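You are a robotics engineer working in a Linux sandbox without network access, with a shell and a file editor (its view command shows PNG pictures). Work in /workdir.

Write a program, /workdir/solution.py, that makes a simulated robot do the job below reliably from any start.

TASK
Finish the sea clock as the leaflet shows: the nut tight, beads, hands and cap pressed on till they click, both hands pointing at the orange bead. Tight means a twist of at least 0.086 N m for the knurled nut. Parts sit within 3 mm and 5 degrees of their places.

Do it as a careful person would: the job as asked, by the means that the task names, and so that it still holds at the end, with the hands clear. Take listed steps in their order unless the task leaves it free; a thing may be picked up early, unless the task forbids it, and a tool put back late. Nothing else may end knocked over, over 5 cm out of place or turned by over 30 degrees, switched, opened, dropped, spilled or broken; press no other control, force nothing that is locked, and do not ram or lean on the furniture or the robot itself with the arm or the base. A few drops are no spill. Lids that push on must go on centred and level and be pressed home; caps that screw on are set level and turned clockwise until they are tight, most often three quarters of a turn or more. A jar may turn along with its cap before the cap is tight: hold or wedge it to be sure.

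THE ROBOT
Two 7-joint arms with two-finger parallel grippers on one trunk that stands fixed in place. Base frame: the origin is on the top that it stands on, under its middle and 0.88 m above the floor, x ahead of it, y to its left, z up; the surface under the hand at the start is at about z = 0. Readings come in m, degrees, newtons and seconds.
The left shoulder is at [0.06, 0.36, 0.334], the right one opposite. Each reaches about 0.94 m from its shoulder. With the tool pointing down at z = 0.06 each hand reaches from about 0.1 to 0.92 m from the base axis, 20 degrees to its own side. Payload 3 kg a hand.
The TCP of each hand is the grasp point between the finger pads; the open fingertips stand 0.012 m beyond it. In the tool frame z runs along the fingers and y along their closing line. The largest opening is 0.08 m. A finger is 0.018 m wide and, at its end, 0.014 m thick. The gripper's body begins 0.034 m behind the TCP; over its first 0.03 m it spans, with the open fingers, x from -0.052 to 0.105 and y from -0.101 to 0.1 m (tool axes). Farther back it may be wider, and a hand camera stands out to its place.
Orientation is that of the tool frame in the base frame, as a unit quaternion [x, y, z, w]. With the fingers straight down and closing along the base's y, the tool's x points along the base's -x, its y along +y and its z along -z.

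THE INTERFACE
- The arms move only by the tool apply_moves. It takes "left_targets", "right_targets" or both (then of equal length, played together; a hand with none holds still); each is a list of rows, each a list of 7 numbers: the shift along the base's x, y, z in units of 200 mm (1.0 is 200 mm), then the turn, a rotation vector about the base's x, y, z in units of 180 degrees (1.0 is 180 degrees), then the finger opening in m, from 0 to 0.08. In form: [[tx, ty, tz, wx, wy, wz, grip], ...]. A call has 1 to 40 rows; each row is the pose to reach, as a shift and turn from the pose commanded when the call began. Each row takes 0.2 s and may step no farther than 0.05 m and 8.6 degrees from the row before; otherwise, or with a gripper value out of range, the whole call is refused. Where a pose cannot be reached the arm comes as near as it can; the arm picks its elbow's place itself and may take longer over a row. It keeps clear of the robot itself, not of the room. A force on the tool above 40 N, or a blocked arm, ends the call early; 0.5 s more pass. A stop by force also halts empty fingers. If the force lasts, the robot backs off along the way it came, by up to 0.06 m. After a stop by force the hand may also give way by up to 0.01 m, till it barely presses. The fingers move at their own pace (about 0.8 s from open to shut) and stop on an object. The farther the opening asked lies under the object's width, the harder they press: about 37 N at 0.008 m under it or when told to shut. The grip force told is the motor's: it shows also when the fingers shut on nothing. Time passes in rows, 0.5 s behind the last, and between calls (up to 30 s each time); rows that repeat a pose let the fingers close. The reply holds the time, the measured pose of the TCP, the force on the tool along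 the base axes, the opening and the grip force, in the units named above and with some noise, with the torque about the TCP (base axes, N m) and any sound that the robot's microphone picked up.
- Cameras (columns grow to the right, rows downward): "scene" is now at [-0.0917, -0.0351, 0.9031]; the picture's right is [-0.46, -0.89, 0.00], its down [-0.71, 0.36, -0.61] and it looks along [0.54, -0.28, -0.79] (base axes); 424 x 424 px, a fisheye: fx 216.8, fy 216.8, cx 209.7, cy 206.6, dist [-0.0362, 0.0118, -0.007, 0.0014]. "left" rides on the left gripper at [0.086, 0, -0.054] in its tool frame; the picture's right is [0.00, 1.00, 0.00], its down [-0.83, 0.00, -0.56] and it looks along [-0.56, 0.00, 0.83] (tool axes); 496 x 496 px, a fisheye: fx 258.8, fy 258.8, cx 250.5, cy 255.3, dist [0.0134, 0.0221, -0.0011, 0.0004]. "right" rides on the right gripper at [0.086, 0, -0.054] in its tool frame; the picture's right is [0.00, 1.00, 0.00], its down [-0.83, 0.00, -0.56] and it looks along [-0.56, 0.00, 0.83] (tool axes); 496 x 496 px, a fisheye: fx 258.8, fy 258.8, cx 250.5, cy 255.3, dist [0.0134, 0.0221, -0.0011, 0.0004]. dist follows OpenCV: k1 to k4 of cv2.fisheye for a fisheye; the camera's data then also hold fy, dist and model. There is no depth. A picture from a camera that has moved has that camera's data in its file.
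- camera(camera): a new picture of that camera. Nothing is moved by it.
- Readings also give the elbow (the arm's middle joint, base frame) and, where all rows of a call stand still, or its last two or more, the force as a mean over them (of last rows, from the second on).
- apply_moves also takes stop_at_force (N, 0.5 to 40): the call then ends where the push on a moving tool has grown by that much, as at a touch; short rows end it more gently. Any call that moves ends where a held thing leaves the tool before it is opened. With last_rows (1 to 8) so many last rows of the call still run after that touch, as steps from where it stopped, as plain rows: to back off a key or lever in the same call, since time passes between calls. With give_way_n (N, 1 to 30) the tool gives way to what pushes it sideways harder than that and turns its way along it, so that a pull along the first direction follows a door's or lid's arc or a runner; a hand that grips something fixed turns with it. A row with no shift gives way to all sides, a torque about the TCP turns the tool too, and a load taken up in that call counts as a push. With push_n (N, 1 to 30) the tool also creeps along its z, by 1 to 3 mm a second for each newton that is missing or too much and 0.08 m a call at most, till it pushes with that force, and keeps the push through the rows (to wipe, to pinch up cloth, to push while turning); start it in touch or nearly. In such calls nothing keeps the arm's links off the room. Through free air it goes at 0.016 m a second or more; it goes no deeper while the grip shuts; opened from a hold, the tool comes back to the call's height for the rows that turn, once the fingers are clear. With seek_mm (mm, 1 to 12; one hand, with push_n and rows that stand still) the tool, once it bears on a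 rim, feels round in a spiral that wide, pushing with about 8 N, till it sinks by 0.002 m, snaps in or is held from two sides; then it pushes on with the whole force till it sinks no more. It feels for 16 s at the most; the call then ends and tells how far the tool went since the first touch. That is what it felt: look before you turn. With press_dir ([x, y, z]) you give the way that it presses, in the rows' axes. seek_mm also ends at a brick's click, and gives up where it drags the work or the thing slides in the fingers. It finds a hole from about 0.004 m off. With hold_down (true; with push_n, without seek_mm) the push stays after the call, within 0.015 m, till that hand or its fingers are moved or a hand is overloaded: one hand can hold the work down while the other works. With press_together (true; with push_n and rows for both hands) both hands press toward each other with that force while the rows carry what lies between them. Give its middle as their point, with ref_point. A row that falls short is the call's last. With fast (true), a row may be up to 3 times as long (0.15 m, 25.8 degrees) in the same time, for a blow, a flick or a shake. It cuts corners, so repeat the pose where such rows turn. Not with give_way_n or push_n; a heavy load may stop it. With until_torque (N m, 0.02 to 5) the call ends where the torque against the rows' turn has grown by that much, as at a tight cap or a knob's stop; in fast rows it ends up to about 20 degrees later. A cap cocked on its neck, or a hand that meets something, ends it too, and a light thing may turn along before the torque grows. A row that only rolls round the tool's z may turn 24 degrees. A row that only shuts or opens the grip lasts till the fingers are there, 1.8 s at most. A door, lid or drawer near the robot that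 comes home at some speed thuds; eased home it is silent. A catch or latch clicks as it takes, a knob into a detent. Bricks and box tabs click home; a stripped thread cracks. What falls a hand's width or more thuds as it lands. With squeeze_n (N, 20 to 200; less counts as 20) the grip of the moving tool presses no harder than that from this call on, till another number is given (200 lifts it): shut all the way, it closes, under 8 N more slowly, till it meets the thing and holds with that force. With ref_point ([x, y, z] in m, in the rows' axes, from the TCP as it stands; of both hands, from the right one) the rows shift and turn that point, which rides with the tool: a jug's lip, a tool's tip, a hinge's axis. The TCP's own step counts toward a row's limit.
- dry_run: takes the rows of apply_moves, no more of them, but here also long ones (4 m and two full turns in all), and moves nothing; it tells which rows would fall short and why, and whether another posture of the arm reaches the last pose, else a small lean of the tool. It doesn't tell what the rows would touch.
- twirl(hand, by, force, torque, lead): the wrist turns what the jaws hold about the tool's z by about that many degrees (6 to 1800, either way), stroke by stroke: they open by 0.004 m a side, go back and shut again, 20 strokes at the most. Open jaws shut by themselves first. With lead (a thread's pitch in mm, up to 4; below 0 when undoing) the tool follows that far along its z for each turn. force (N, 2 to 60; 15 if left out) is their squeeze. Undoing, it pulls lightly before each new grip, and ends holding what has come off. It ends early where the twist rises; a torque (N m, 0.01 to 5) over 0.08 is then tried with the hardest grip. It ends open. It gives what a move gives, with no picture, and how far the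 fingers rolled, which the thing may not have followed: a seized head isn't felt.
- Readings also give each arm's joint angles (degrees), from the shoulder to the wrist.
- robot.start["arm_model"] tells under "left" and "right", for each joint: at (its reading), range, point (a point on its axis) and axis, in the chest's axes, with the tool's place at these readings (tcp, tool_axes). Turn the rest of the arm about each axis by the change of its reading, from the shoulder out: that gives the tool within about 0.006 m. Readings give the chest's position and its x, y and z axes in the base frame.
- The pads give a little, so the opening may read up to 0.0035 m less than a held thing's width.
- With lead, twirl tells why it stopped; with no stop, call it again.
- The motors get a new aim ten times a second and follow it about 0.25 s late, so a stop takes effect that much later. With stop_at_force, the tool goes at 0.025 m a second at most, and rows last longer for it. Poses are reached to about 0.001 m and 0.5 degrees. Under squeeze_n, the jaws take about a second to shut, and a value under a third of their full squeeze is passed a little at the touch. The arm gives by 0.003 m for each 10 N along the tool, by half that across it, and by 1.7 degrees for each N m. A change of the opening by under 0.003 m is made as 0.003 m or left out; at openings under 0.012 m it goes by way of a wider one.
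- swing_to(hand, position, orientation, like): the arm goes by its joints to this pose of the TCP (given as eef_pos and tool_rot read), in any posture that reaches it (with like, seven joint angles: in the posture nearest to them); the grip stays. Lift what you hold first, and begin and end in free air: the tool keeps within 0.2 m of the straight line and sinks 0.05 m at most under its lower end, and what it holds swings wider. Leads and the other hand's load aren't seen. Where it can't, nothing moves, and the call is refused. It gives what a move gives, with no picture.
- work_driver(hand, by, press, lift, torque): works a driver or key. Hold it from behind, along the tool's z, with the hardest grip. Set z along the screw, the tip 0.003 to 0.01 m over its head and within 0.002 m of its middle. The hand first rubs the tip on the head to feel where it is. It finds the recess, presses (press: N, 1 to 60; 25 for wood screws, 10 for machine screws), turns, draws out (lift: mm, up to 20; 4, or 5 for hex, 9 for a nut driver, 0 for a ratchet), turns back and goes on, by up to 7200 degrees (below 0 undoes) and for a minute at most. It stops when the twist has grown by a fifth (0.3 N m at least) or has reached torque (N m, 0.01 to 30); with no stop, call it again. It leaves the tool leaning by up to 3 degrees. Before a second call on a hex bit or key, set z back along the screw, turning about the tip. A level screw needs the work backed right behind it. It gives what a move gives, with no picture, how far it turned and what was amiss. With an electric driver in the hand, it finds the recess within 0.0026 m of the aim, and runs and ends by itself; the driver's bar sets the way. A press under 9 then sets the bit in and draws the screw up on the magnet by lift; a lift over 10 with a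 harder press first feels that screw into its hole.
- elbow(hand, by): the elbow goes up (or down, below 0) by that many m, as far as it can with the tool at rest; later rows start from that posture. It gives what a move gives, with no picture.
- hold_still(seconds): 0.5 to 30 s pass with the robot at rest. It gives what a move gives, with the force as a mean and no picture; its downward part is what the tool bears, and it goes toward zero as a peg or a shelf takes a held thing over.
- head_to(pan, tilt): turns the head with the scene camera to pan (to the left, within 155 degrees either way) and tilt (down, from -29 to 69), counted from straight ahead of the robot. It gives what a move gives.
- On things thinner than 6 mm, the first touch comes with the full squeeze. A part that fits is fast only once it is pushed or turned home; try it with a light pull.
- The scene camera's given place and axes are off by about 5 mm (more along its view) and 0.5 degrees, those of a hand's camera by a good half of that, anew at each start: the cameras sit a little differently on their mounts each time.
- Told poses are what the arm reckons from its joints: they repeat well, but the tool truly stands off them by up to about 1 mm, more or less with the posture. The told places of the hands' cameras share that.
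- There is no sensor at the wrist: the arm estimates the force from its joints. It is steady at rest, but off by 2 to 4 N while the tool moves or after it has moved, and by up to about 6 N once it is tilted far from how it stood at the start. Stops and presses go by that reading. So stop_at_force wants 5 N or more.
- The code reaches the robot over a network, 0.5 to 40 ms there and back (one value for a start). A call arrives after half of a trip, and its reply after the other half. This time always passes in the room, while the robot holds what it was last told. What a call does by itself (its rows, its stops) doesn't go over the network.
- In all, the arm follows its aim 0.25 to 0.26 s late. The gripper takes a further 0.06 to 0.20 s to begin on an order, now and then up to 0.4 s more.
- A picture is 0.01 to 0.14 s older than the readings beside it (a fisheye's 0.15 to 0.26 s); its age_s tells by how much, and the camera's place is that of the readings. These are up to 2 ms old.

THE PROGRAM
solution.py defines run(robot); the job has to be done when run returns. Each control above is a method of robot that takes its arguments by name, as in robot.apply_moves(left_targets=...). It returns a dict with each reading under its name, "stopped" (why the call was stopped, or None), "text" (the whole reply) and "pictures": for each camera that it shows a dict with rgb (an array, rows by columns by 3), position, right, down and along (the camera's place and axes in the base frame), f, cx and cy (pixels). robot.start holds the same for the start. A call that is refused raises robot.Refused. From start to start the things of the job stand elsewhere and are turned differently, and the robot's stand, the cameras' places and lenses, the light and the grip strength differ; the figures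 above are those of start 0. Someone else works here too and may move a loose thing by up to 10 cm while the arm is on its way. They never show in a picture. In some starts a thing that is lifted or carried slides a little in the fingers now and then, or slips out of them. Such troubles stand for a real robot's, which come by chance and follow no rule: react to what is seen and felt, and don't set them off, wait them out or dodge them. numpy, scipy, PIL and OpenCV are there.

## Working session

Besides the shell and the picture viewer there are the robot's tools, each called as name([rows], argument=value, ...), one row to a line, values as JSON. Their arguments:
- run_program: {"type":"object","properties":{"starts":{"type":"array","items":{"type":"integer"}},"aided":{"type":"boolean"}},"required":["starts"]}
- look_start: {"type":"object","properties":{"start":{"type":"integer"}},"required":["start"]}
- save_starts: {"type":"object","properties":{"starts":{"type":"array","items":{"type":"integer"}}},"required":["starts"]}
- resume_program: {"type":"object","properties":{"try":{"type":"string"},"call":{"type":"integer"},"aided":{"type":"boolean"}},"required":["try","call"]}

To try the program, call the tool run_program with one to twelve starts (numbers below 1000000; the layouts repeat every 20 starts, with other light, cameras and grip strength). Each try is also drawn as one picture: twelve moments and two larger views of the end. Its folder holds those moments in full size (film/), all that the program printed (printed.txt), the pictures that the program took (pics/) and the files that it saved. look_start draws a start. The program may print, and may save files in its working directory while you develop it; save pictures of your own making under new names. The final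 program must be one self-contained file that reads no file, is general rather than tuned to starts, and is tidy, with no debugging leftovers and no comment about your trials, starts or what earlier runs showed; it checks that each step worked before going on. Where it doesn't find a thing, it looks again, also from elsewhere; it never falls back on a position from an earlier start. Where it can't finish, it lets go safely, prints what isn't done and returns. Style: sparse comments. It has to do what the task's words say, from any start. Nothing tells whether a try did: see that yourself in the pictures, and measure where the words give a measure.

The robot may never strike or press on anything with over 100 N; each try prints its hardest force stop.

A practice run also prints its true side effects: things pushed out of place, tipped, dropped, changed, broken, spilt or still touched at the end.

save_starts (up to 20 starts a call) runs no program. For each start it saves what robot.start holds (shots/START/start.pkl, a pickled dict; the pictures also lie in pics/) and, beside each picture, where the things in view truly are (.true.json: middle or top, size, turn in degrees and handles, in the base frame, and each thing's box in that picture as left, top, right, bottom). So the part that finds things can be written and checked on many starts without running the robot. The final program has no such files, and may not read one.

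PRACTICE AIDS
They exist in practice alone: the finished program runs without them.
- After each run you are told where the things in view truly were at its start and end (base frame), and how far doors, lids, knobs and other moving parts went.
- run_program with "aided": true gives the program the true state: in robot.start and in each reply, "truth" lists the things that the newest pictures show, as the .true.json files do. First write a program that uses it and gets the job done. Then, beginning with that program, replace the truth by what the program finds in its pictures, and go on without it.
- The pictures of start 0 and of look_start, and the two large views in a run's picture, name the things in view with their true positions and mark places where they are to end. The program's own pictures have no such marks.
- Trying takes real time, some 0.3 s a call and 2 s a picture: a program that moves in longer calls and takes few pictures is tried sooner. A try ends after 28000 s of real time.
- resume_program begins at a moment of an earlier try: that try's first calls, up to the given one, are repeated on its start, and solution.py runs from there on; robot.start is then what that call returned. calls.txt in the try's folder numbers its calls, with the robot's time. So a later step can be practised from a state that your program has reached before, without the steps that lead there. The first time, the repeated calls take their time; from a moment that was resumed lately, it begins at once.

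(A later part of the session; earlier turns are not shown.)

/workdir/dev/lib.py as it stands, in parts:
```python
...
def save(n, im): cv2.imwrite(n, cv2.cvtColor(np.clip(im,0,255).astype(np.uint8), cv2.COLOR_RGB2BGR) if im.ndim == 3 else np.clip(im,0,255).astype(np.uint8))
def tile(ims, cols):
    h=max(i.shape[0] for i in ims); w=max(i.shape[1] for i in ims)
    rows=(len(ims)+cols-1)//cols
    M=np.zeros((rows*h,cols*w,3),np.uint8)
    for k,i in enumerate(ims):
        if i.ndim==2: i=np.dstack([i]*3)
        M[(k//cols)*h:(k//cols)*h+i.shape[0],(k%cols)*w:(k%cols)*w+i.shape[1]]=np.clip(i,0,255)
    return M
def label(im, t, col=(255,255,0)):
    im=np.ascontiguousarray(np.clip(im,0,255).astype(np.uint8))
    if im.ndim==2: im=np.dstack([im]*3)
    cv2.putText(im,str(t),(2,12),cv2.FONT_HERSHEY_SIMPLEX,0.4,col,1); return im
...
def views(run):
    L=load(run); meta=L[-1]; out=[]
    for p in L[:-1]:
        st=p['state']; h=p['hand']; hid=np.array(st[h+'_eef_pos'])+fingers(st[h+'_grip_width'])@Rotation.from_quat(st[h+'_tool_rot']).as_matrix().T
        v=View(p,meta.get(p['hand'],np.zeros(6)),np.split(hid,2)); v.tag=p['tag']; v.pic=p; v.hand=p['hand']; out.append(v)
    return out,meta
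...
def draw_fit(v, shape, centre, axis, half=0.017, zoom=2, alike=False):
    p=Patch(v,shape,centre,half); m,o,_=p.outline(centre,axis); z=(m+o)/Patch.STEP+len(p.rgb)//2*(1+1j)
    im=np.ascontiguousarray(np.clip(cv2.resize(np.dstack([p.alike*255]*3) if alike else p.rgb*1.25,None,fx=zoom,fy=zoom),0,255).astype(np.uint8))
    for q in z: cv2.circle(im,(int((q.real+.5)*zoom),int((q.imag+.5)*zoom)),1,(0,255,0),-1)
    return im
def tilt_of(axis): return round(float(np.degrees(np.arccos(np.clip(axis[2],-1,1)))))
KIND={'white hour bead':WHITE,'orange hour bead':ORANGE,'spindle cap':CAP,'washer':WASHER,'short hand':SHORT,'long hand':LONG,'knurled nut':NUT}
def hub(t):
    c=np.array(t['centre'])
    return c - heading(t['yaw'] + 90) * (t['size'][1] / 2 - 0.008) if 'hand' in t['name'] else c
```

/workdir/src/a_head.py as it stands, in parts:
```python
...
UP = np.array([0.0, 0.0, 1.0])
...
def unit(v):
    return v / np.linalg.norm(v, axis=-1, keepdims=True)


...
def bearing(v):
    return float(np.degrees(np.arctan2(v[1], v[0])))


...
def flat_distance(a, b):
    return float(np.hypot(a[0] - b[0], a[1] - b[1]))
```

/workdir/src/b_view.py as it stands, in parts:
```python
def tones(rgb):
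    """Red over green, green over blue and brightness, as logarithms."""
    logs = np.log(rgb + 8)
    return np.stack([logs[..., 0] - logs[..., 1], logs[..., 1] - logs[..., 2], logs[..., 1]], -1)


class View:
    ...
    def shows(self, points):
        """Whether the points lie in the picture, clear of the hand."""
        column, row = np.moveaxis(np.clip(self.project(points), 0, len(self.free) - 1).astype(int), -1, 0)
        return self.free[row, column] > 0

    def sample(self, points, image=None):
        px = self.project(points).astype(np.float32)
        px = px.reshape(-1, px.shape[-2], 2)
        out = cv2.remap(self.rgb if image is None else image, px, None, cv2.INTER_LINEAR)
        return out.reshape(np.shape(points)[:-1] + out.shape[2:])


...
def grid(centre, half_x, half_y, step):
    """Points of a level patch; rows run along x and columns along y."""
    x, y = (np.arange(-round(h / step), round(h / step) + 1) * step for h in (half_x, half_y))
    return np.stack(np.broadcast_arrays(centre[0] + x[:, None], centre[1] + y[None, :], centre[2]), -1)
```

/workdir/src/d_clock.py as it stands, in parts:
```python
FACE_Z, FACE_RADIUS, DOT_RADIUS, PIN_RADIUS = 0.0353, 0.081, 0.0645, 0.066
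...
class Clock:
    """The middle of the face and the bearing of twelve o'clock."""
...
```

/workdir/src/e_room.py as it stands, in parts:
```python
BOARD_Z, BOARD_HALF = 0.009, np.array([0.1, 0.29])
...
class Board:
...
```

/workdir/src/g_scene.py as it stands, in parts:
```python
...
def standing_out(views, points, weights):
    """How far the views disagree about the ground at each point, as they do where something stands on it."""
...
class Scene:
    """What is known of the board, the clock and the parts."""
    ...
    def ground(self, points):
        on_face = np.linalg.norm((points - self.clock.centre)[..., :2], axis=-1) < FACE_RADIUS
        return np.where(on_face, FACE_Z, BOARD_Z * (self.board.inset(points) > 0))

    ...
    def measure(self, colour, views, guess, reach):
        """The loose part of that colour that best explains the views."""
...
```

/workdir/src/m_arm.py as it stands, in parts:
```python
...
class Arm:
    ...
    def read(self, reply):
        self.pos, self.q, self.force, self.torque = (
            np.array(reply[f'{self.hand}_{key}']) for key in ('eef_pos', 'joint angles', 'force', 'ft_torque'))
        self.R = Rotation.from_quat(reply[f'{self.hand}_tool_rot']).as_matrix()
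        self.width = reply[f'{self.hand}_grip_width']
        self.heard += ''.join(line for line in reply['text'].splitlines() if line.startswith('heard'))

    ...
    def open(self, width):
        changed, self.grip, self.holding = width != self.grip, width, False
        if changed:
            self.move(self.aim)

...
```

run_program(starts=[10,4,6,8,15,18], aided=true)

```text
start 10: the program ran to its end; ended at 92 s after 72 calls; force stops 0; side effects: none; picture: runs/027_start10/film.png
truly, at the start (base frame, m): clock face middle [0.257, 0.307, 0.041], turned 93.0 degrees; washer middle [0.353, 0.425, 0.019], turned -90.0 degrees; knurled nut middle [0.297, 0.425, 0.014], turned -90.0 degrees; short hand middle [0.202, 0.153, 0.014], turned -67.0 degrees; long hand middle [0.291, 0.103, 0.014], turned 151.0 degrees; spindle cap middle [0.222, 0.051, 0.015], turned 11.0 degrees; orange hour bead middle [0.368, 0.559, 0.015], turned 77.0 degrees; white hour bead middle [0.34, 0.508, 0.015], turned 34.0 degrees; white hour bead middle [0.171, 0.57, 0.007], turned 126.0 degrees; white hour bead middle [0.279, 0.512, 0.015], turned 64.0 degrees; resin stirrer head middle [0.397, 0.75, 0.299], slid to 0.0 (shut 0.0, open 0.11); sea clock leaflet middle [0.517, 0.227, 0.133], turned -88.0 degrees; resin stirrer paddle middle [0.348, 0.75, 0.184], turned to 0.0 degrees (shut 0.0, open 360.0); ultraviolet lamp middle [0.418, -0.12, 0.048], turned -90.0 degrees; paint shaker rubber cup middle [0.453, 0.53, 0.082], slid to -0.0 (shut 0.0, open 0.004); resin stirrer plug middle [0.673, 0.65, 0.24], turned -90.0 degrees
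truly, at the end (base frame, m): clock face middle [0.257, 0.307, 0.041], turned 93.0 degrees; short hand middle [0.202, 0.153, 0.014], turned -67.0 degrees; long hand middle [0.291, 0.103, 0.014], turned 151.0 degrees; spindle cap middle [0.222, 0.051, 0.015], turned 11.0 degrees; ultraviolet lamp tray middle [0.375, -0.12, 0.019], slid to 0.0 (shut 0.0, open 0.13); ultraviolet lamp middle [0.418, -0.12, 0.048], turned -90.0 degrees; clock making board middle [0.285, 0.29, 0.011], turned -90.0 degrees; ultraviolet lamp start button middle [0.368, -0.185, 0.1], slid to -0.0 (shut 0.0, open 0.003); sea clock leaflet middle [0.517, 0.227, 0.133], turned -88.0 degrees; ink bottle middle [0.566, -0.193, 0.578], turned -91.0 degrees; ink bottle middle [0.567, -0.145, 0.578], turned -112.0 degrees; ink bottle middle [0.565, -0.097, 0.578], turned -108.0 degrees; resin pendant middle [0.233, -0.32, 0.004], turned 180.0 degrees; ink bottle middle [0.568, -0.05, 0.578], turned -110.0 degrees; ultraviolet lamp cord middle [0.626, -0.197, 0.061]; ink bottle middle [0.569, -0.004, 0.578], turned -58.0 degrees
truly, parts that move: resin stirrer head slides from 0 (shut) to 110 (open) mm: 0 at the start, 0 to 0 on the way, 0 at the end; resin stirrer paddle turns from 0 (shut) to 360 (open) degrees: 0 at the start, 0 to 0 on the way, 0 at the end; paint shaker rubber cup slides from 0 (shut) to 4 (open) mm: -0 at the start, -0 to -0 on the way, -0 at the end; ultraviolet lamp start button slides from 0 (shut) to 3 (open) mm: -0 at the start, -0 to -0 on the way, -0 at the end; ultraviolet lamp tray slides from 0 (shut) to 130 (open) mm: 0 at the start, 0 to 0 on the way, 0 at the end; resin stirrer power switch turns from 0 (shut) to 40 (open) degrees: -0 at the start, -0 to -0 on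 the way, -0 at the end; resin bench first stack first drawer slides from 0 (shut) to 380 (open) mm: 0 at the start, 0 to 0 on the way, 0 at the end

start 4: the program ran to its end; ended at 91 s after 76 calls; force stops 0; side effects: none; picture: runs/027_start4/film.png
truly, at the start (base frame, m): clock face middle [0.23, -0.007, 0.041], turned -21.0 degrees; washer middle [0.353, 0.125, 0.019], turned -90.0 degrees; knurled nut middle [0.276, 0.14, 0.014], turned -19.0 degrees; short hand middle [0.178, -0.172, 0.014], turned 49.0 degrees; long hand middle [0.228, -0.22, 0.014], turned 87.0 degrees; spindle cap middle [0.177, -0.304, 0.006], turned -74.0 degrees; orange hour bead middle [0.308, 0.289, 0.006], turned 107.0 degrees; white hour bead middle [0.333, 0.18, 0.015], turned 168.0 degrees; white hour bead middle [0.195, 0.275, 0.015], turned -167.0 degrees; white hour bead middle [0.202, 0.194, 0.015], turned 98.0 degrees; resin stirrer head middle [0.396, 0.45, 0.299], slid to 0.0 (shut 0.0, open 0.11); resin stirrer paddle middle [0.348, 0.45, 0.184], turned to 0.0 degrees (shut 0.0, open 360.0); resin stirrer plug middle [0.673, 0.35, 0.24], turned -90.0 degrees; paint shaker plug middle [0.673, 0.15, 0.24], turned -90.0 degrees; sea clock leaflet middle [0.53, -0.081, 0.133], turned -90.0 degrees; paint shaker rubber cup middle [0.453, 0.23, 0.082], slid to -0.0 (shut 0.0, open 0.004)
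truly, at the end (base frame, m): clock face middle [0.23, -0.007, 0.041], turned -21.0 degrees; washer middle [0.353, 0.125, 0.019], turned -90.0 degrees; knurled nut middle [0.276, 0.14, 0.014], turned -19.0 degrees; short hand middle [0.178, -0.172, 0.014], turned 49.0 degrees; long hand middle [0.228, -0.22, 0.014], turned 87.0 degrees; spindle cap middle [0.177, -0.304, 0.006], turned -74.0 degrees; orange hour bead middle [0.308, 0.289, 0.006], turned 107.0 degrees; white hour bead middle [0.333, 0.18, 0.015], turned 168.0 degrees; white hour bead middle [0.195, 0.275, 0.015], turned -167.0 degrees; white hour bead middle [0.202, 0.194, 0.015], turned 98.0 degrees; ultraviolet lamp tray middle [0.375, -0.42, 0.019], slid to 0.0 (shut 0.0, open 0.13); clock making board middle [0.285, -0.01, 0.011], turned -90.0 degrees; ultraviolet lamp middle [0.418, -0.42, 0.048], turned -90.0 degrees; sea clock leaflet middle [0.53, -0.081, 0.133], turned -90.0 degrees; resin stirrer head middle [0.396, 0.45, 0.299], slid to 0.0 (shut 0.0, open 0.11); ultraviolet lamp cord middle [0.625, -0.497, 0.061]
truly, parts that move: resin stirrer head slides from 0 (shut) to 110 (open) mm: 0 at the start, 0 to 0 on the way, 0 at the end; resin stirrer paddle turns from 0 (shut) to 360 (open) degrees: 0 at the start, 0 to 0 on the way, 0 at the end; paint shaker rubber cup slides from 0 (shut) to 4 (open) mm: -0 at the start, -0 to -0 on the way, -0 at the end; resin stirrer power switch turns from 0 (shut) to 40 (open) degrees: -0 at the start, -0 to -0 on the way, -0 at the end; resin bench first stack first drawer slides from 0 (shut) to 380 (open) mm: 0 at the start, 0 to 0 on the way, 0 at the end; ultraviolet lamp tray slides from 0 (shut) to 130 (open) mm: 0 at the start, 0 to 0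 on the way, 0 at the end; ultraviolet lamp start button slides from 0 (shut) to 3 (open) mm: -0 at the start, -0 to -0 on the way, -0 at the end

start 6: the program ran to its end; ended at 55 s after 50 calls; force stops 0; side effects: none; picture: runs/027_start6/film.png
truly, at the start (base frame, m): clock face middle [0.217, -0.003, 0.041], turned -72.0 degrees; washer middle [0.353, 0.125, 0.019], turned -90.0 degrees; knurled nut middle [0.277, 0.143, 0.014], turned 123.0 degrees; short hand middle [0.323, -0.145, 0.014], turned -47.0 degrees; long hand middle [0.328, -0.195, 0.014], turned -90.0 degrees; spindle cap middle [0.173, -0.284, 0.006], turned -87.0 degrees; orange hour bead middle [0.353, 0.245, 0.015], turned -90.0 degrees; white hour bead middle [0.373, 0.167, 0.015], turned -109.0 degrees; white hour bead middle [0.227, 0.263, 0.015], turned -77.0 degrees; white hour bead middle [0.228, 0.167, 0.015], turned -33.0 degrees; resin stirrer head middle [0.396, 0.45, 0.299], slid to 0.0 (shut 0.0, open 0.11); sea clock leaflet middle [0.514, -0.067, 0.133], turned -89.0 degrees; resin stirrer paddle middle [0.348, 0.45, 0.184], turned to 0.0 degrees (shut 0.0, open 360.0); paint shaker plug middle [0.673, 0.15, 0.24], turned -90.0 degrees; paint shaker rubber cup middle [0.453, 0.23, 0.082], slid to -0.0 (shut 0.0, open 0.004); resin stirrer plug middle [0.673, 0.35, 0.24], turned -90.0 degrees
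truly, at the end (base frame, m): clock face middle [0.217, -0.003, 0.041], turned -72.0 degrees; washer middle [0.353, 0.125, 0.019], turned -90.0 degrees; knurled nut middle [0.277, 0.143, 0.014], turned 123.0 degrees; short hand middle [0.323, -0.145, 0.014], turned -47.0 degrees; long hand middle [0.328, -0.195, 0.014], turned -90.0 degrees; spindle cap middle [0.173, -0.284, 0.006], turned -87.0 degrees; orange hour bead middle [0.353, 0.245, 0.015], turned -90.0 degrees; white hour bead middle [0.373, 0.167, 0.015], turned -109.0 degrees; white hour bead middle [0.227, 0.263, 0.015], turned -77.0 degrees; white hour bead middle [0.228, 0.167, 0.015], turned -33.0 degrees; clock making board middle [0.285, -0.01, 0.011], turned -90.0 degrees; ultraviolet lamp tray middle [0.375, -0.42, 0.019], slid to 0.0 (shut 0.0, open 0.13); ultraviolet lamp middle [0.418, -0.42, 0.048], turned -90.0 degrees; sea clock leaflet middle [0.514, -0.067, 0.133], turned -89.0 degrees; resin stirrer head middle [0.396, 0.45, 0.299], slid to 0.0 (shut 0.0, open 0.11); ultraviolet lamp cord middle [0.626, -0.497, 0.061]
truly, parts that move: resin stirrer head slides from 0 (shut) to 110 (open) mm: 0 at the start, 0 to 0 on the way, 0 at the end; resin stirrer paddle turns from 0 (shut) to 360 (open) degrees: 0 at the start, 0 to 0 on the way, 0 at the end; paint shaker rubber cup slides from 0 (shut) to 4 (open) mm: -0 at the start, -0 to -0 on the way, -0 at the end; resin stirrer power switch turns from 0 (shut) to 40 (open) degrees: -0 at the start, -0 to -0 on the way, -0 at the end; resin bench first stack first drawer slides from 0 (shut) to 380 (open) mm: 0 at the start, 0 to 0 on the way, 0 at the end; ultraviolet lamp tray slides from 0 (shut) to 130 (open) mm: 0 at the start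, 0 to 0 on the way, 0 at the end; ultraviolet lamp start button slides from 0 (shut) to 3 (open) mm: -0 at the start, -0 to -0 on the way, -0 at the end

start 8: the program ran to its end; ended at 75 s after 60 calls; force stops 0; side effects: none; picture: runs/027_start8/film.png
truly, at the start (base frame, m): clock face middle [0.282, -0.018, 0.041], turned 76.0 degrees; washer middle [0.353, 0.125, 0.019], turned -90.0 degrees; knurled nut middle [0.297, 0.125, 0.014], turned -90.0 degrees; short hand middle [0.2, -0.156, 0.014], turned -102.0 degrees; long hand middle [0.269, -0.185, 0.014], turned 5.0 degrees; spindle cap middle [0.211, -0.279, 0.015], turned -61.0 degrees; orange hour bead middle [0.353, 0.245, 0.015], turned -90.0 degrees; white hour bead middle [0.345, 0.21, 0.015], turned 155.0 degrees; white hour bead middle [0.25, 0.315, 0.007], turned -7.0 degrees; white hour bead middle [0.211, 0.192, 0.015], turned 47.0 degrees; resin stirrer head middle [0.396, 0.45, 0.299], slid to 0.0 (shut 0.0, open 0.11); sea clock leaflet middle [0.497, -0.07, 0.133], turned -90.0 degrees; resin stirrer paddle middle [0.348, 0.45, 0.184], turned to 0.0 degrees (shut 0.0, open 360.0); paint shaker rubber cup middle [0.453, 0.23, 0.082], slid to -0.0 (shut 0.0, open 0.004); paint shaker plug middle [0.673, 0.15, 0.24], turned -90.0 degrees; resin stirrer plug middle [0.673, 0.35, 0.24], turned -90.0 degrees
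truly, at the end (base frame, m): clock face middle [0.282, -0.018, 0.041], turned 76.0 degrees; washer middle [0.353, 0.125, 0.019], turned -90.0 degrees; knurled nut middle [0.297, 0.125, 0.014], turned -90.0 degrees; short hand middle [0.2, -0.156, 0.014], turned -102.0 degrees; long hand middle [0.269, -0.185, 0.014], turned 5.0 degrees; spindle cap middle [0.211, -0.279, 0.015], turned -61.0 degrees; orange hour bead middle [0.353, 0.245, 0.015], turned -90.0 degrees; white hour bead middle [0.345, 0.21, 0.015], turned 155.0 degrees; white hour bead middle [0.25, 0.315, 0.007], turned -7.0 degrees; white hour bead middle [0.211, 0.192, 0.015], turned 47.0 degrees; clock making board middle [0.285, -0.01, 0.011], turned -90.0 degrees; sea clock leaflet middle [0.497, -0.07, 0.133], turned -90.0 degrees; resin stirrer head middle [0.396, 0.45, 0.299], slid to 0.0 (shut 0.0, open 0.11); paint shaker rubber cup middle [0.453, 0.23, 0.082], slid to -0.0 (shut 0.0, open 0.004); paint shaker middle [0.453, 0.23, 0.035], turned -90.0 degrees; ultraviolet lamp tray middle [0.375, -0.42, 0.019], slid to 0.0 (shut 0.0, open 0.13)
truly, parts that move: resin stirrer head slides from 0 (shut) to 110 (open) mm: 0 at the start, 0 to 0 on the way, 0 at the end; resin stirrer paddle turns from 0 (shut) to 360 (open) degrees: 0 at the start, 0 to 0 on the way, 0 at the end; paint shaker rubber cup slides from 0 (shut) to 4 (open) mm: -0 at the start, -0 to -0 on the way, -0 at the end; resin stirrer power switch turns from 0 (shut) to 40 (open) degrees: -0 at the start, -0 to -0 on the way, -0 at the end; ultraviolet lamp tray slides from 0 (shut) to 130 (open) mm: 0 at the start, 0 to 0 on the way, 0 at the end; ultraviolet lamp start button slides from 0 (shut) to 3 (open) mm: -0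 at the start, -0 to -0 on the way, -0 at the end

start 15: the program ran to its end; ended at 54 s after 50 calls; force stops 0; side effects: none; picture: runs/027_start15/film.png
truly, at the start (base frame, m): clock face middle [0.289, -0.01, 0.041], turned -90.0 degrees; washer middle [0.353, 0.125, 0.019], turned -90.0 degrees; knurled nut middle [0.284, 0.126, 0.014], turned -93.0 degrees; short hand middle [0.188, -0.144, 0.014], turned 65.0 degrees; long hand middle [0.31, -0.222, 0.014], turned 98.0 degrees; spindle cap middle [0.236, -0.255, 0.015], turned -153.0 degrees; orange hour bead middle [0.353, 0.245, 0.015], turned -90.0 degrees; white hour bead middle [0.361, 0.173, 0.015], turned -170.0 degrees; white hour bead middle [0.222, 0.223, 0.015], turned -146.0 degrees; white hour bead middle [0.176, 0.159, 0.006], turned 107.0 degrees; resin stirrer head middle [0.396, 0.45, 0.299], slid to 0.0 (shut 0.0, open 0.11); resin stirrer paddle middle [0.348, 0.45, 0.184], turned to 0.0 degrees (shut 0.0, open 360.0); paint shaker rubber cup middle [0.453, 0.23, 0.082], slid to -0.0 (shut 0.0, open 0.004); paint shaker middle [0.453, 0.23, 0.035], turned -90.0 degrees; resin stirrer power switch middle [0.399, 0.398, 0.035], turned to -0.0 degrees (shut 0.0, open 40.0); sea clock leaflet middle [0.524, -0.077, 0.133], turned -92.0 degrees
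truly, at the end (base frame, m): clock face middle [0.289, -0.01, 0.041], turned -90.0 degrees; washer middle [0.353, 0.125, 0.019], turned -90.0 degrees; knurled nut middle [0.284, 0.126, 0.014], turned -93.0 degrees; short hand middle [0.188, -0.144, 0.014], turned 65.0 degrees; long hand middle [0.31, -0.222, 0.014], turned 98.0 degrees; spindle cap middle [0.236, -0.255, 0.015], turned -153.0 degrees; orange hour bead middle [0.353, 0.245, 0.015], turned -90.0 degrees; white hour bead middle [0.361, 0.173, 0.015], turned -170.0 degrees; white hour bead middle [0.222, 0.223, 0.015], turned -146.0 degrees; white hour bead middle [0.176, 0.159, 0.006], turned 107.0 degrees; clock making board middle [0.285, -0.01, 0.011], turned -90.0 degrees; sea clock leaflet middle [0.524, -0.077, 0.133], turned -92.0 degrees; resin stirrer head middle [0.396, 0.45, 0.299], slid to 0.0 (shut 0.0, open 0.11); paint shaker rubber cup middle [0.453, 0.23, 0.082], slid to -0.0 (shut 0.0, open 0.004); paint shaker middle [0.453, 0.23, 0.035], turned -90.0 degrees; ultraviolet lamp middle [0.418, -0.42, 0.048], turned -90.0 degrees
truly, parts that move: resin stirrer head slides from 0 (shut) to 110 (open) mm: 0 at the start, 0 to 0 on the way, 0 at the end; resin stirrer paddle turns from 0 (shut) to 360 (open) degrees: 0 at the start, 0 to 0 on the way, 0 at the end; paint shaker rubber cup slides from 0 (shut) to 4 (open) mm: -0 at the start, -0 to -0 on the way, -0 at the end; resin stirrer power switch turns from 0 (shut) to 40 (open) degrees: -0 at the start, -0 to -0 on the way, -0 at the end; ultraviolet lamp tray slides from 0 (shut) to 130 (open) mm: 0 at the start, 0 to 0 on the way, 0 at the end; ultraviolet lamp start button slides from 0 (shut) to 3 (open) mm: -0 at the start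, -0 to -0 on the way, -0 at the end; resin bench first stack first drawer slides from 0 (shut) to 380 (open) mm: 0 at the start, 0 to 0 on the way, 0 at the end

start 18: the program ran to its end; ended at 79 s after 63 calls; force stops 0; side effects: none; picture: runs/027_start18/film.png
truly, at the start (base frame, m): clock face middle [0.289, -0.01, 0.041], turned -90.0 degrees; washer middle [0.353, 0.125, 0.019], turned -90.0 degrees; knurled nut middle [0.272, 0.106, 0.014], turned 167.0 degrees; short hand middle [0.286, -0.145, 0.014], turned -25.0 degrees; long hand middle [0.328, -0.195, 0.014], turned -90.0 degrees; orange hour bead middle [0.332, 0.29, 0.006], turned -151.0 degrees; white hour bead middle [0.327, 0.205, 0.015], turned -17.0 degrees; white hour bead middle [0.209, 0.247, 0.015], turned -76.0 degrees; white hour bead middle [0.221, 0.208, 0.015], turned 45.0 degrees; sea clock leaflet middle [0.522, -0.071, 0.133], turned -91.0 degrees; paint shaker rubber cup middle [0.453, 0.23, 0.082], slid to -0.0 (shut 0.0, open 0.004); resin stirrer head middle [0.396, 0.45, 0.299], slid to 0.0 (shut 0.0, open 0.11); resin stirrer paddle middle [0.348, 0.45, 0.184], turned to 0.0 degrees (shut 0.0, open 360.0); paint shaker middle [0.453, 0.23, 0.035], turned -90.0 degrees; resin stirrer power switch middle [0.399, 0.398, 0.035], turned to -0.0 degrees (shut 0.0, open 40.0); resin stirrer plug middle [0.673, 0.35, 0.24], turned -90.0 degrees
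truly, at the end (base frame, m): clock face middle [0.289, -0.01, 0.041], turned -90.0 degrees; washer middle [0.353, 0.125, 0.019], turned -90.0 degrees; knurled nut middle [0.272, 0.106, 0.014], turned 167.0 degrees; short hand middle [0.286, -0.145, 0.014], turned -25.0 degrees; long hand middle [0.328, -0.195, 0.014], turned -90.0 degrees; spindle cap middle [0.177, -0.301, 0.006], turned 127.0 degrees; orange hour bead middle [0.332, 0.29, 0.006], turned -151.0 degrees; white hour bead middle [0.327, 0.205, 0.015], turned -17.0 degrees; white hour bead middle [0.209, 0.247, 0.015], turned -76.0 degrees; white hour bead middle [0.221, 0.208, 0.015], turned 45.0 degrees; ultraviolet lamp tray middle [0.375, -0.42, 0.019], slid to 0.0 (shut 0.0, open 0.13); ultraviolet lamp middle [0.418, -0.42, 0.048], turned -90.0 degrees; clock making board middle [0.285, -0.01, 0.011], turned -90.0 degrees; sea clock leaflet middle [0.522, -0.071, 0.133], turned -91.0 degrees; resin stirrer head middle [0.396, 0.45, 0.299], slid to 0.0 (shut 0.0, open 0.11); resin pendant middle [0.233, -0.62, 0.004], turned -180.0 degrees
truly, parts that move: paint shaker rubber cup slides from 0 (shut) to 4 (open) mm: -0 at the start, -0 to -0 on the way, -0 at the end; resin stirrer head slides from 0 (shut) to 110 (open) mm: 0 at the start, 0 to 0 on the way, 0 at the end; resin stirrer paddle turns from 0 (shut) to 360 (open) degrees: 0 at the start, 0 to 0 on the way, 0 at the end; resin stirrer power switch turns from 0 (shut) to 40 (open) degrees: -0 at the start, -0 to -0 on the way, -0 at the end; ultraviolet lamp tray slides from 0 (shut) to 130 (open) mm: 0 at the start, 0 to 0 on the way, 0 at the end; ultraviolet lamp start button slides from 0 (shut) to 3 (open) mm: -0 at the start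, -0 to -0 on the way, -0 at the end
```

```bash
cd /workdir; grep -h CALIB runs/027*/log.txt; cat > /tmp/t.py <<'E'
exec(open('/workdir/dev/lib.py').read())
ims=[]
for run in ('027_start4','027_start6','027_start8','027_start10','027_start15','026_start16','027_start18'):
    vs,meta=views(run)
    rows=[v for v in vs if v.tag=='row']
    if run=='027_start10': rows=rows[:7]+rows[13:]
    sc=Scene(Board(*meta['board']),Clock(*meta['clock_right']))
    points = sc.board.centre + grid([-0.03, 0, 0], 0.14, 0.36, 0.001) @ sc.board.axes.T
    points[..., 2] = sc.ground(points)
    raised = points + 0.008 * UP
    weights = np.array([view.shows(raised)*view.shows(points) * unit(view.eye - raised)[..., 2] ** 8 for view in rows], np.float32)
    cloth = ndimage.binary_erosion(points[..., 2] == 0, iterations=4)
    odd=standing_out(rows,points,weights)*cloth
    im=label(odd[::-1,::-1]*400,run+' %d'%len(rows))
    for t in meta['known']:
        if t['foot_top_z'][0]<0.008 and ('white' in t['name'] or 'cap' in t['name']):
            d=np.linalg.norm(points[...,:2]-t['centre'][:2],axis=-1); i,j=np.unravel_index(d.argmin(),d.shape)
            cv2.circle(im,(int(d.shape[1]-1-j),int(d.shape[0]-1-i)),14,(0,255,0),1); print(run,t['name'],odd[d<0.006].max())
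    ims.append(im)
save('/tmp/a.png',tile(ims,2))
E
python /tmp/t.py
```

```text
CALIB right [256.26 306.65  35.31] -176.42 [-0.93 -0.65 -1.89] [-0.34  0.12 -0.36] 4 25 0.2
CALIB left [256.54 306.41  36.39] 183.49 [ 1.12 -0.6  -2.  ] [ 0.   -0.04 -0.13] 3 21 0.18
CALIB right [288.44 -10.64  34.97] -0.2 [ 0.93 -1.09 -3.34] [-0.03 -0.04 -0.09] 6 43 0.25
CALIB right [289.25 -10.17  35.06] 0.06 [-1.21 -2.32 -5.48] [-0.09  0.26 -0.23] 6 40 0.18
CALIB right [230.31  -6.35  35.69] 69.28 [ 1.26  6.67 -4.26] [-0.21 -0.07 -0.02] 6 42 0.2
CALIB right [216.98  -3.25  35.22] 18.54 [-1.79 -3.56  0.17] [0.09 0.51 0.04] 6 36 0.21
CALIB right [281.97 -18.25  35.19] 165.83 [0.1  1.4  7.07] [-0.1  -0.29  0.7 ] 6 47 0.21
027_start4 spindle cap 0.74513984
027_start6 spindle cap 1.2599823
027_start8 white hour bead 0.85177386
027_start10 white hour bead 0.0
027_start15 white hour bead 1.3523574
026_start16 white hour bead 1.2353085
027_start18 spindle cap 0.78852737
```

View /tmp/a.png

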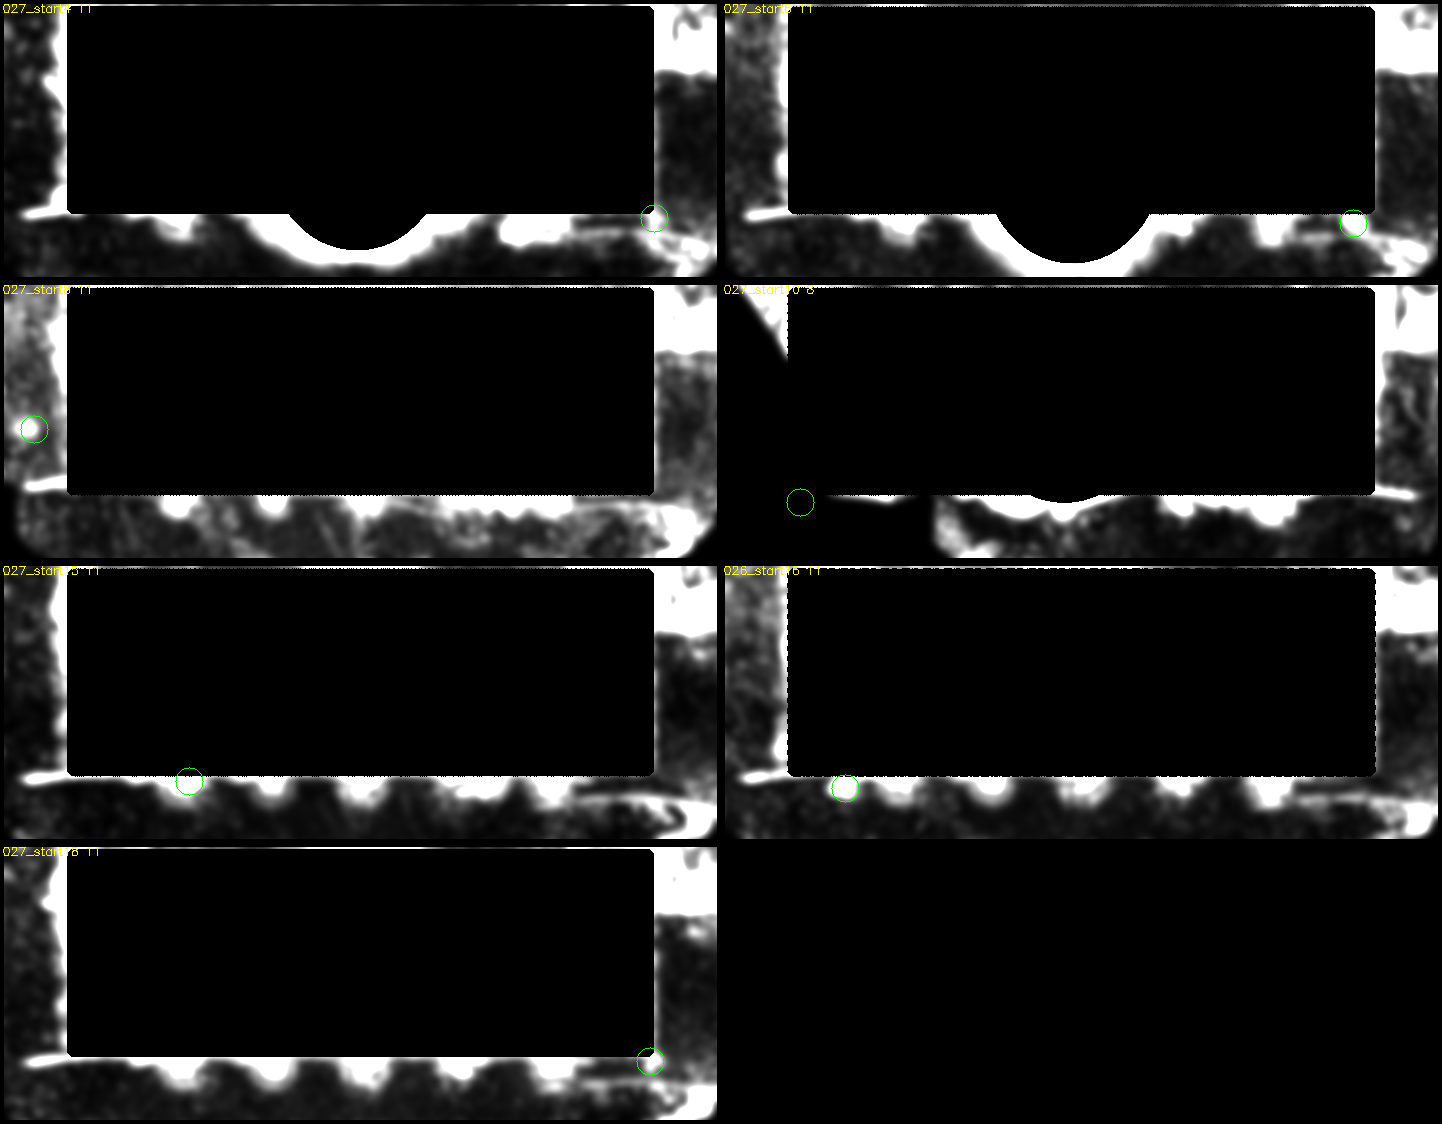

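```bash
cd /workdir; cat > /tmp/t.py <<'E'
exec(open('/workdir/dev/lib.py').read())
def blur(a,s): return cv2.GaussianBlur(np.float32(a),(0,0),s)
def standing_out(sc, views, points):
    near, layers = np.ones((3, 3)), []
    for view in views:
        sight = (view.eye - points) / (view.eye - points)[..., 2:]
        seen = view.shows(points) & (np.linalg.norm(sight, axis=-1) < 1.55)
        for z in (0.0, BOARD_Z, FACE_Z):
            seen &= sc.ground(points + z * sight) < max(z, 0.001)
        seen = ndimage.binary_erosion(seen, iterations=2)
        light = blur(tones(view.sample(points))[..., 2], 0.7)
        light = light - blur(light * seen, 5) / (blur(seen, 5) + 1e-6)
        layers.append((light, cv2.erode(light, near), cv2.dilate(light, near), seen, view.eye))
    maps = []
    for (a, a0, a1, sa, ea), (b, b0, b1, sb, eb) in combinations(layers, 2):
        both = sa & sb
        if np.linalg.norm(ea - eb) > 0.06 and both.any():
            apart = np.clip(np.max([a - b1, b0 - a, b - a1, a0 - b], axis=0), 0, 0.1)
            cover = blur(both, 4)
            maps.append(np.where(cover > 0.6, blur(apart * both, 4) / (cover + 1e-6), np.inf))
    maps = np.sort(maps, axis=0)
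    count = np.isfinite(maps).sum(0)
    return np.nan_to_num(np.take_along_axis(maps, (count[None] - 1) // 4 * (count > 0), 0)[0], posinf=0) * 20, count
ims=[]
for run in ('027_start4','027_start6','027_start8','027_start10','027_start15','026_start16','027_start18'):
    vs,meta=views(run)
    rows=[v for v in vs if v.tag=='row']
    sc=Scene(Board(*meta['board']),Clock(*meta['clock_right']))
    points = sc.board.centre + grid([-0.03, 0, 0], 0.14, 0.36, 0.001) @ sc.board.axes.T
    t0=time.time(); odd,count=standing_out(sc,rows,points); 
    im=label(odd[::-1,::-1]*400,run+' %d'%len(rows))
    im[...,2]=np.maximum(im[...,2],(count==0)[::-1,::-1]*80)
    for t in meta['known']:
        if t['foot_top_z'][0]<0.008 and ('white' in t['name'] or 'cap' in t['name']):
            d=np.linalg.norm(points[...,:2]-t['centre'][:2],axis=-1); i,j=np.unravel_index(d.argmin(),d.shape)
            cv2.circle(im,(int(d.shape[1]-1-j),int(d.shape[0]-1-i)),14,(0,255,0),1); print(run,t['name'],odd[d<0.006].max(),count[i,j],time.time()-t0)
    ims.append(im)
save('/tmp/a.png',tile(ims,2))
E
python /tmp/t.py
```

```text
027_start4 spindle cap 0.8036691 3 1.2186493873596191
027_start6 spindle cap 1.0970086 3 1.1855275630950928
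027_start8 white hour bead 0.54884905 6 1.103954553604126
027_start10 white hour bead 1.2833393 2 1.5473475456237793
027_start15 white hour bead 1.0058564 3 1.2350993156433105
026_start16 white hour bead 1.041916 3 1.2285990715026855
027_start18 spindle cap 0.92348826 3 1.1773521900177002
```

View /tmp/a.png

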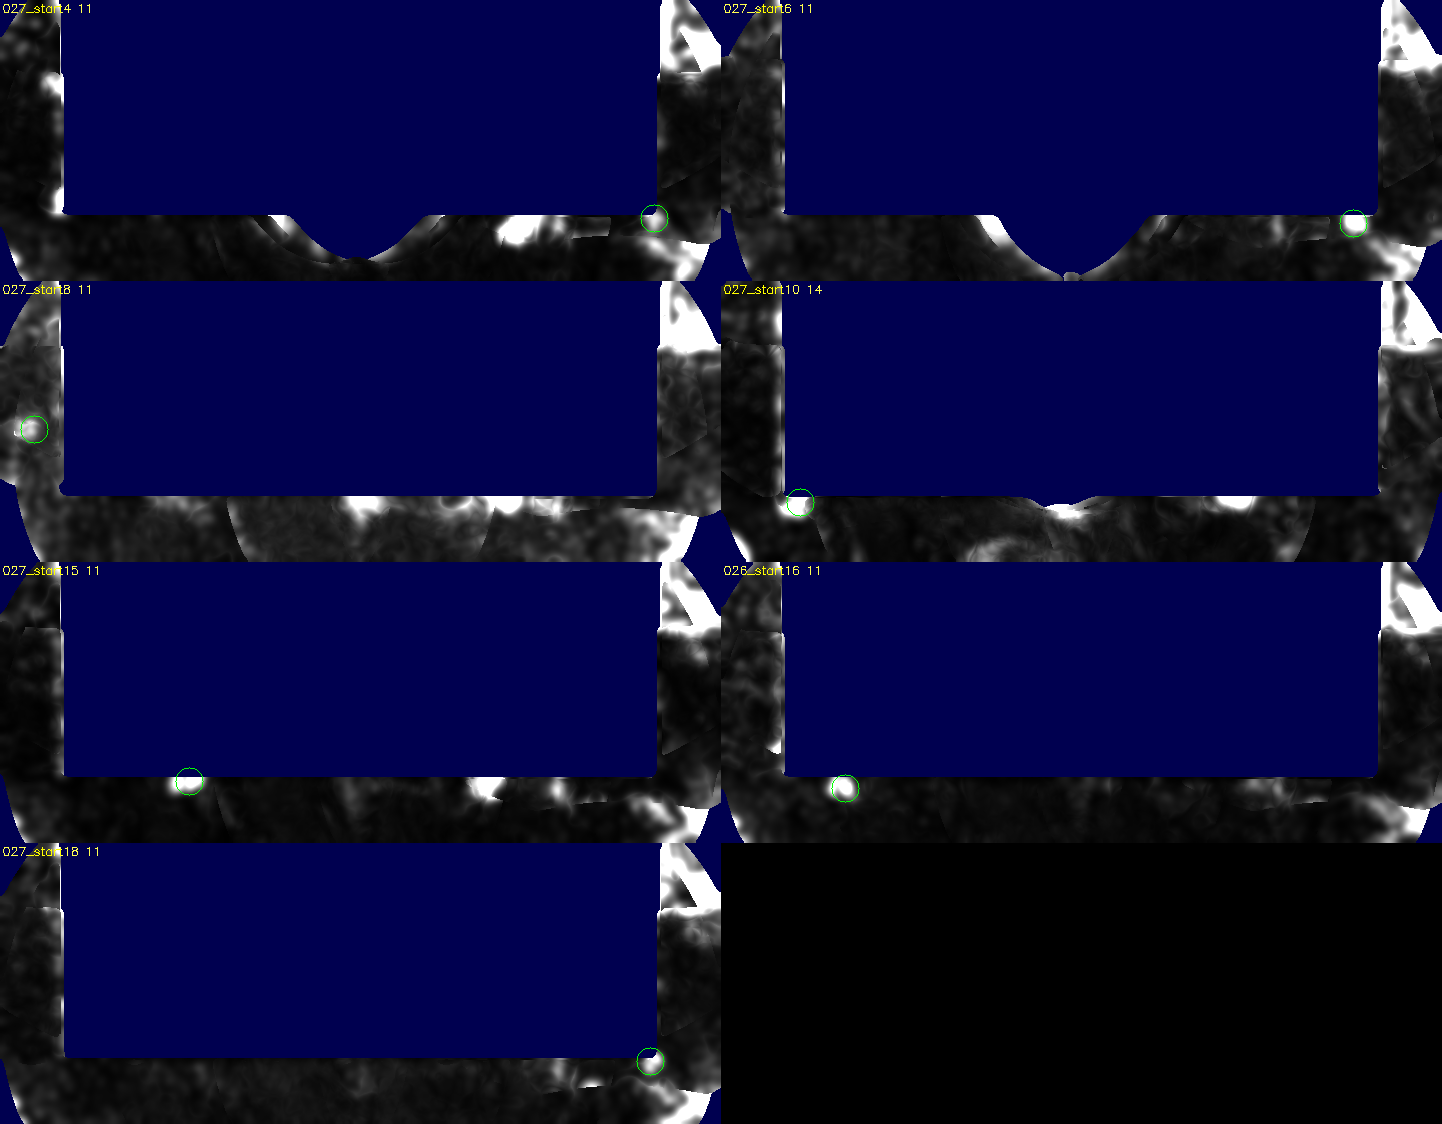

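```bash
cd /workdir; cat > /tmp/t2.py <<'E'
exec(open('/workdir/dev/lib.py').read())
ims=[]
rng=np.random.default_rng(0)
for run in ('027_start4','027_start6','027_start8','027_start10','027_start15','026_start16','027_start18'):
    vs,meta=views(run)
    sc=Scene(Board(*meta['board']),Clock(*meta['clock_right']))
    groups=[]
    for v in vs:
        if v.tag.endswith('top'): groups.append([v])
        elif v.tag.endswith('side'): groups[-1].append(v)
    for g in groups:
        name=g[0].tag[:-4]
        t=min([t for t in meta['known'] if t['name']==name],key=lambda t:flat_distance(hub(t),g[0].eye))
        if KIND[name].colour!='pale' : continue
        p=sc.measure(KIND[name].colour,g,hub(t)+rng.normal(0,0.002,3),0.006)
        print(run,name,t['tilt'],t['yaw'],t['size'],'->',p.kind.name,'%.2f'%p.score,np.round((p.centre-hub(t))*1000,1),tilt_of(p.axis),round(bearing(p.axis)))
        ims+=[label(draw_fit(v,p.kind,p.centre,p.axis,zoom=2),run[4:]+' '+name[:5]) for v in (g*3)[:3]]
save('/tmp/a.png',tile(ims,6))
E
python /tmp/t2.py
```

```text
027_start4 white hour bead 0 -167.0 [0.015, 0.015, 0.012] -> white bead 0.81 [0.6 0.6 0.2] 0 0
027_start4 spindle cap 0 -74.0 [0.013, 0.013, 0.012] -> cap 0.22 [ 0.2  0.9 -0. ] 0 0
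027_start6 spindle cap 90 -87.0 [0.013, 0.013, 0.012] -> cap 0.22 [1.  0.  2.7] 45 180
027_start8 white hour bead 85 -7.0 [0.015, 0.015, 0.012] -> white bead 0.22 [-0.1  1.8 -0.8] 0 0
027_start10 white hour bead 85 126.0 [0.015, 0.015, 0.012] -> white bead 0.37 [-0.1 -0.4  0.6] 90 -150
027_start15 white hour bead 0 107.0 [0.015, 0.015, 0.012] -> white bead 0.41 [0.1 0.2 0.2] 0 0
026_start16 white hour bead 90 83.0 [0.015, 0.015, 0.012] -> white bead 0.22 [ 1.8 -0.7  0.6] 90 180
027_start18 spindle cap 0 127.0 [0.013, 0.013, 0.012] -> cap 0.25 [ 0.7 -0.4 -0. ] 0 0
```

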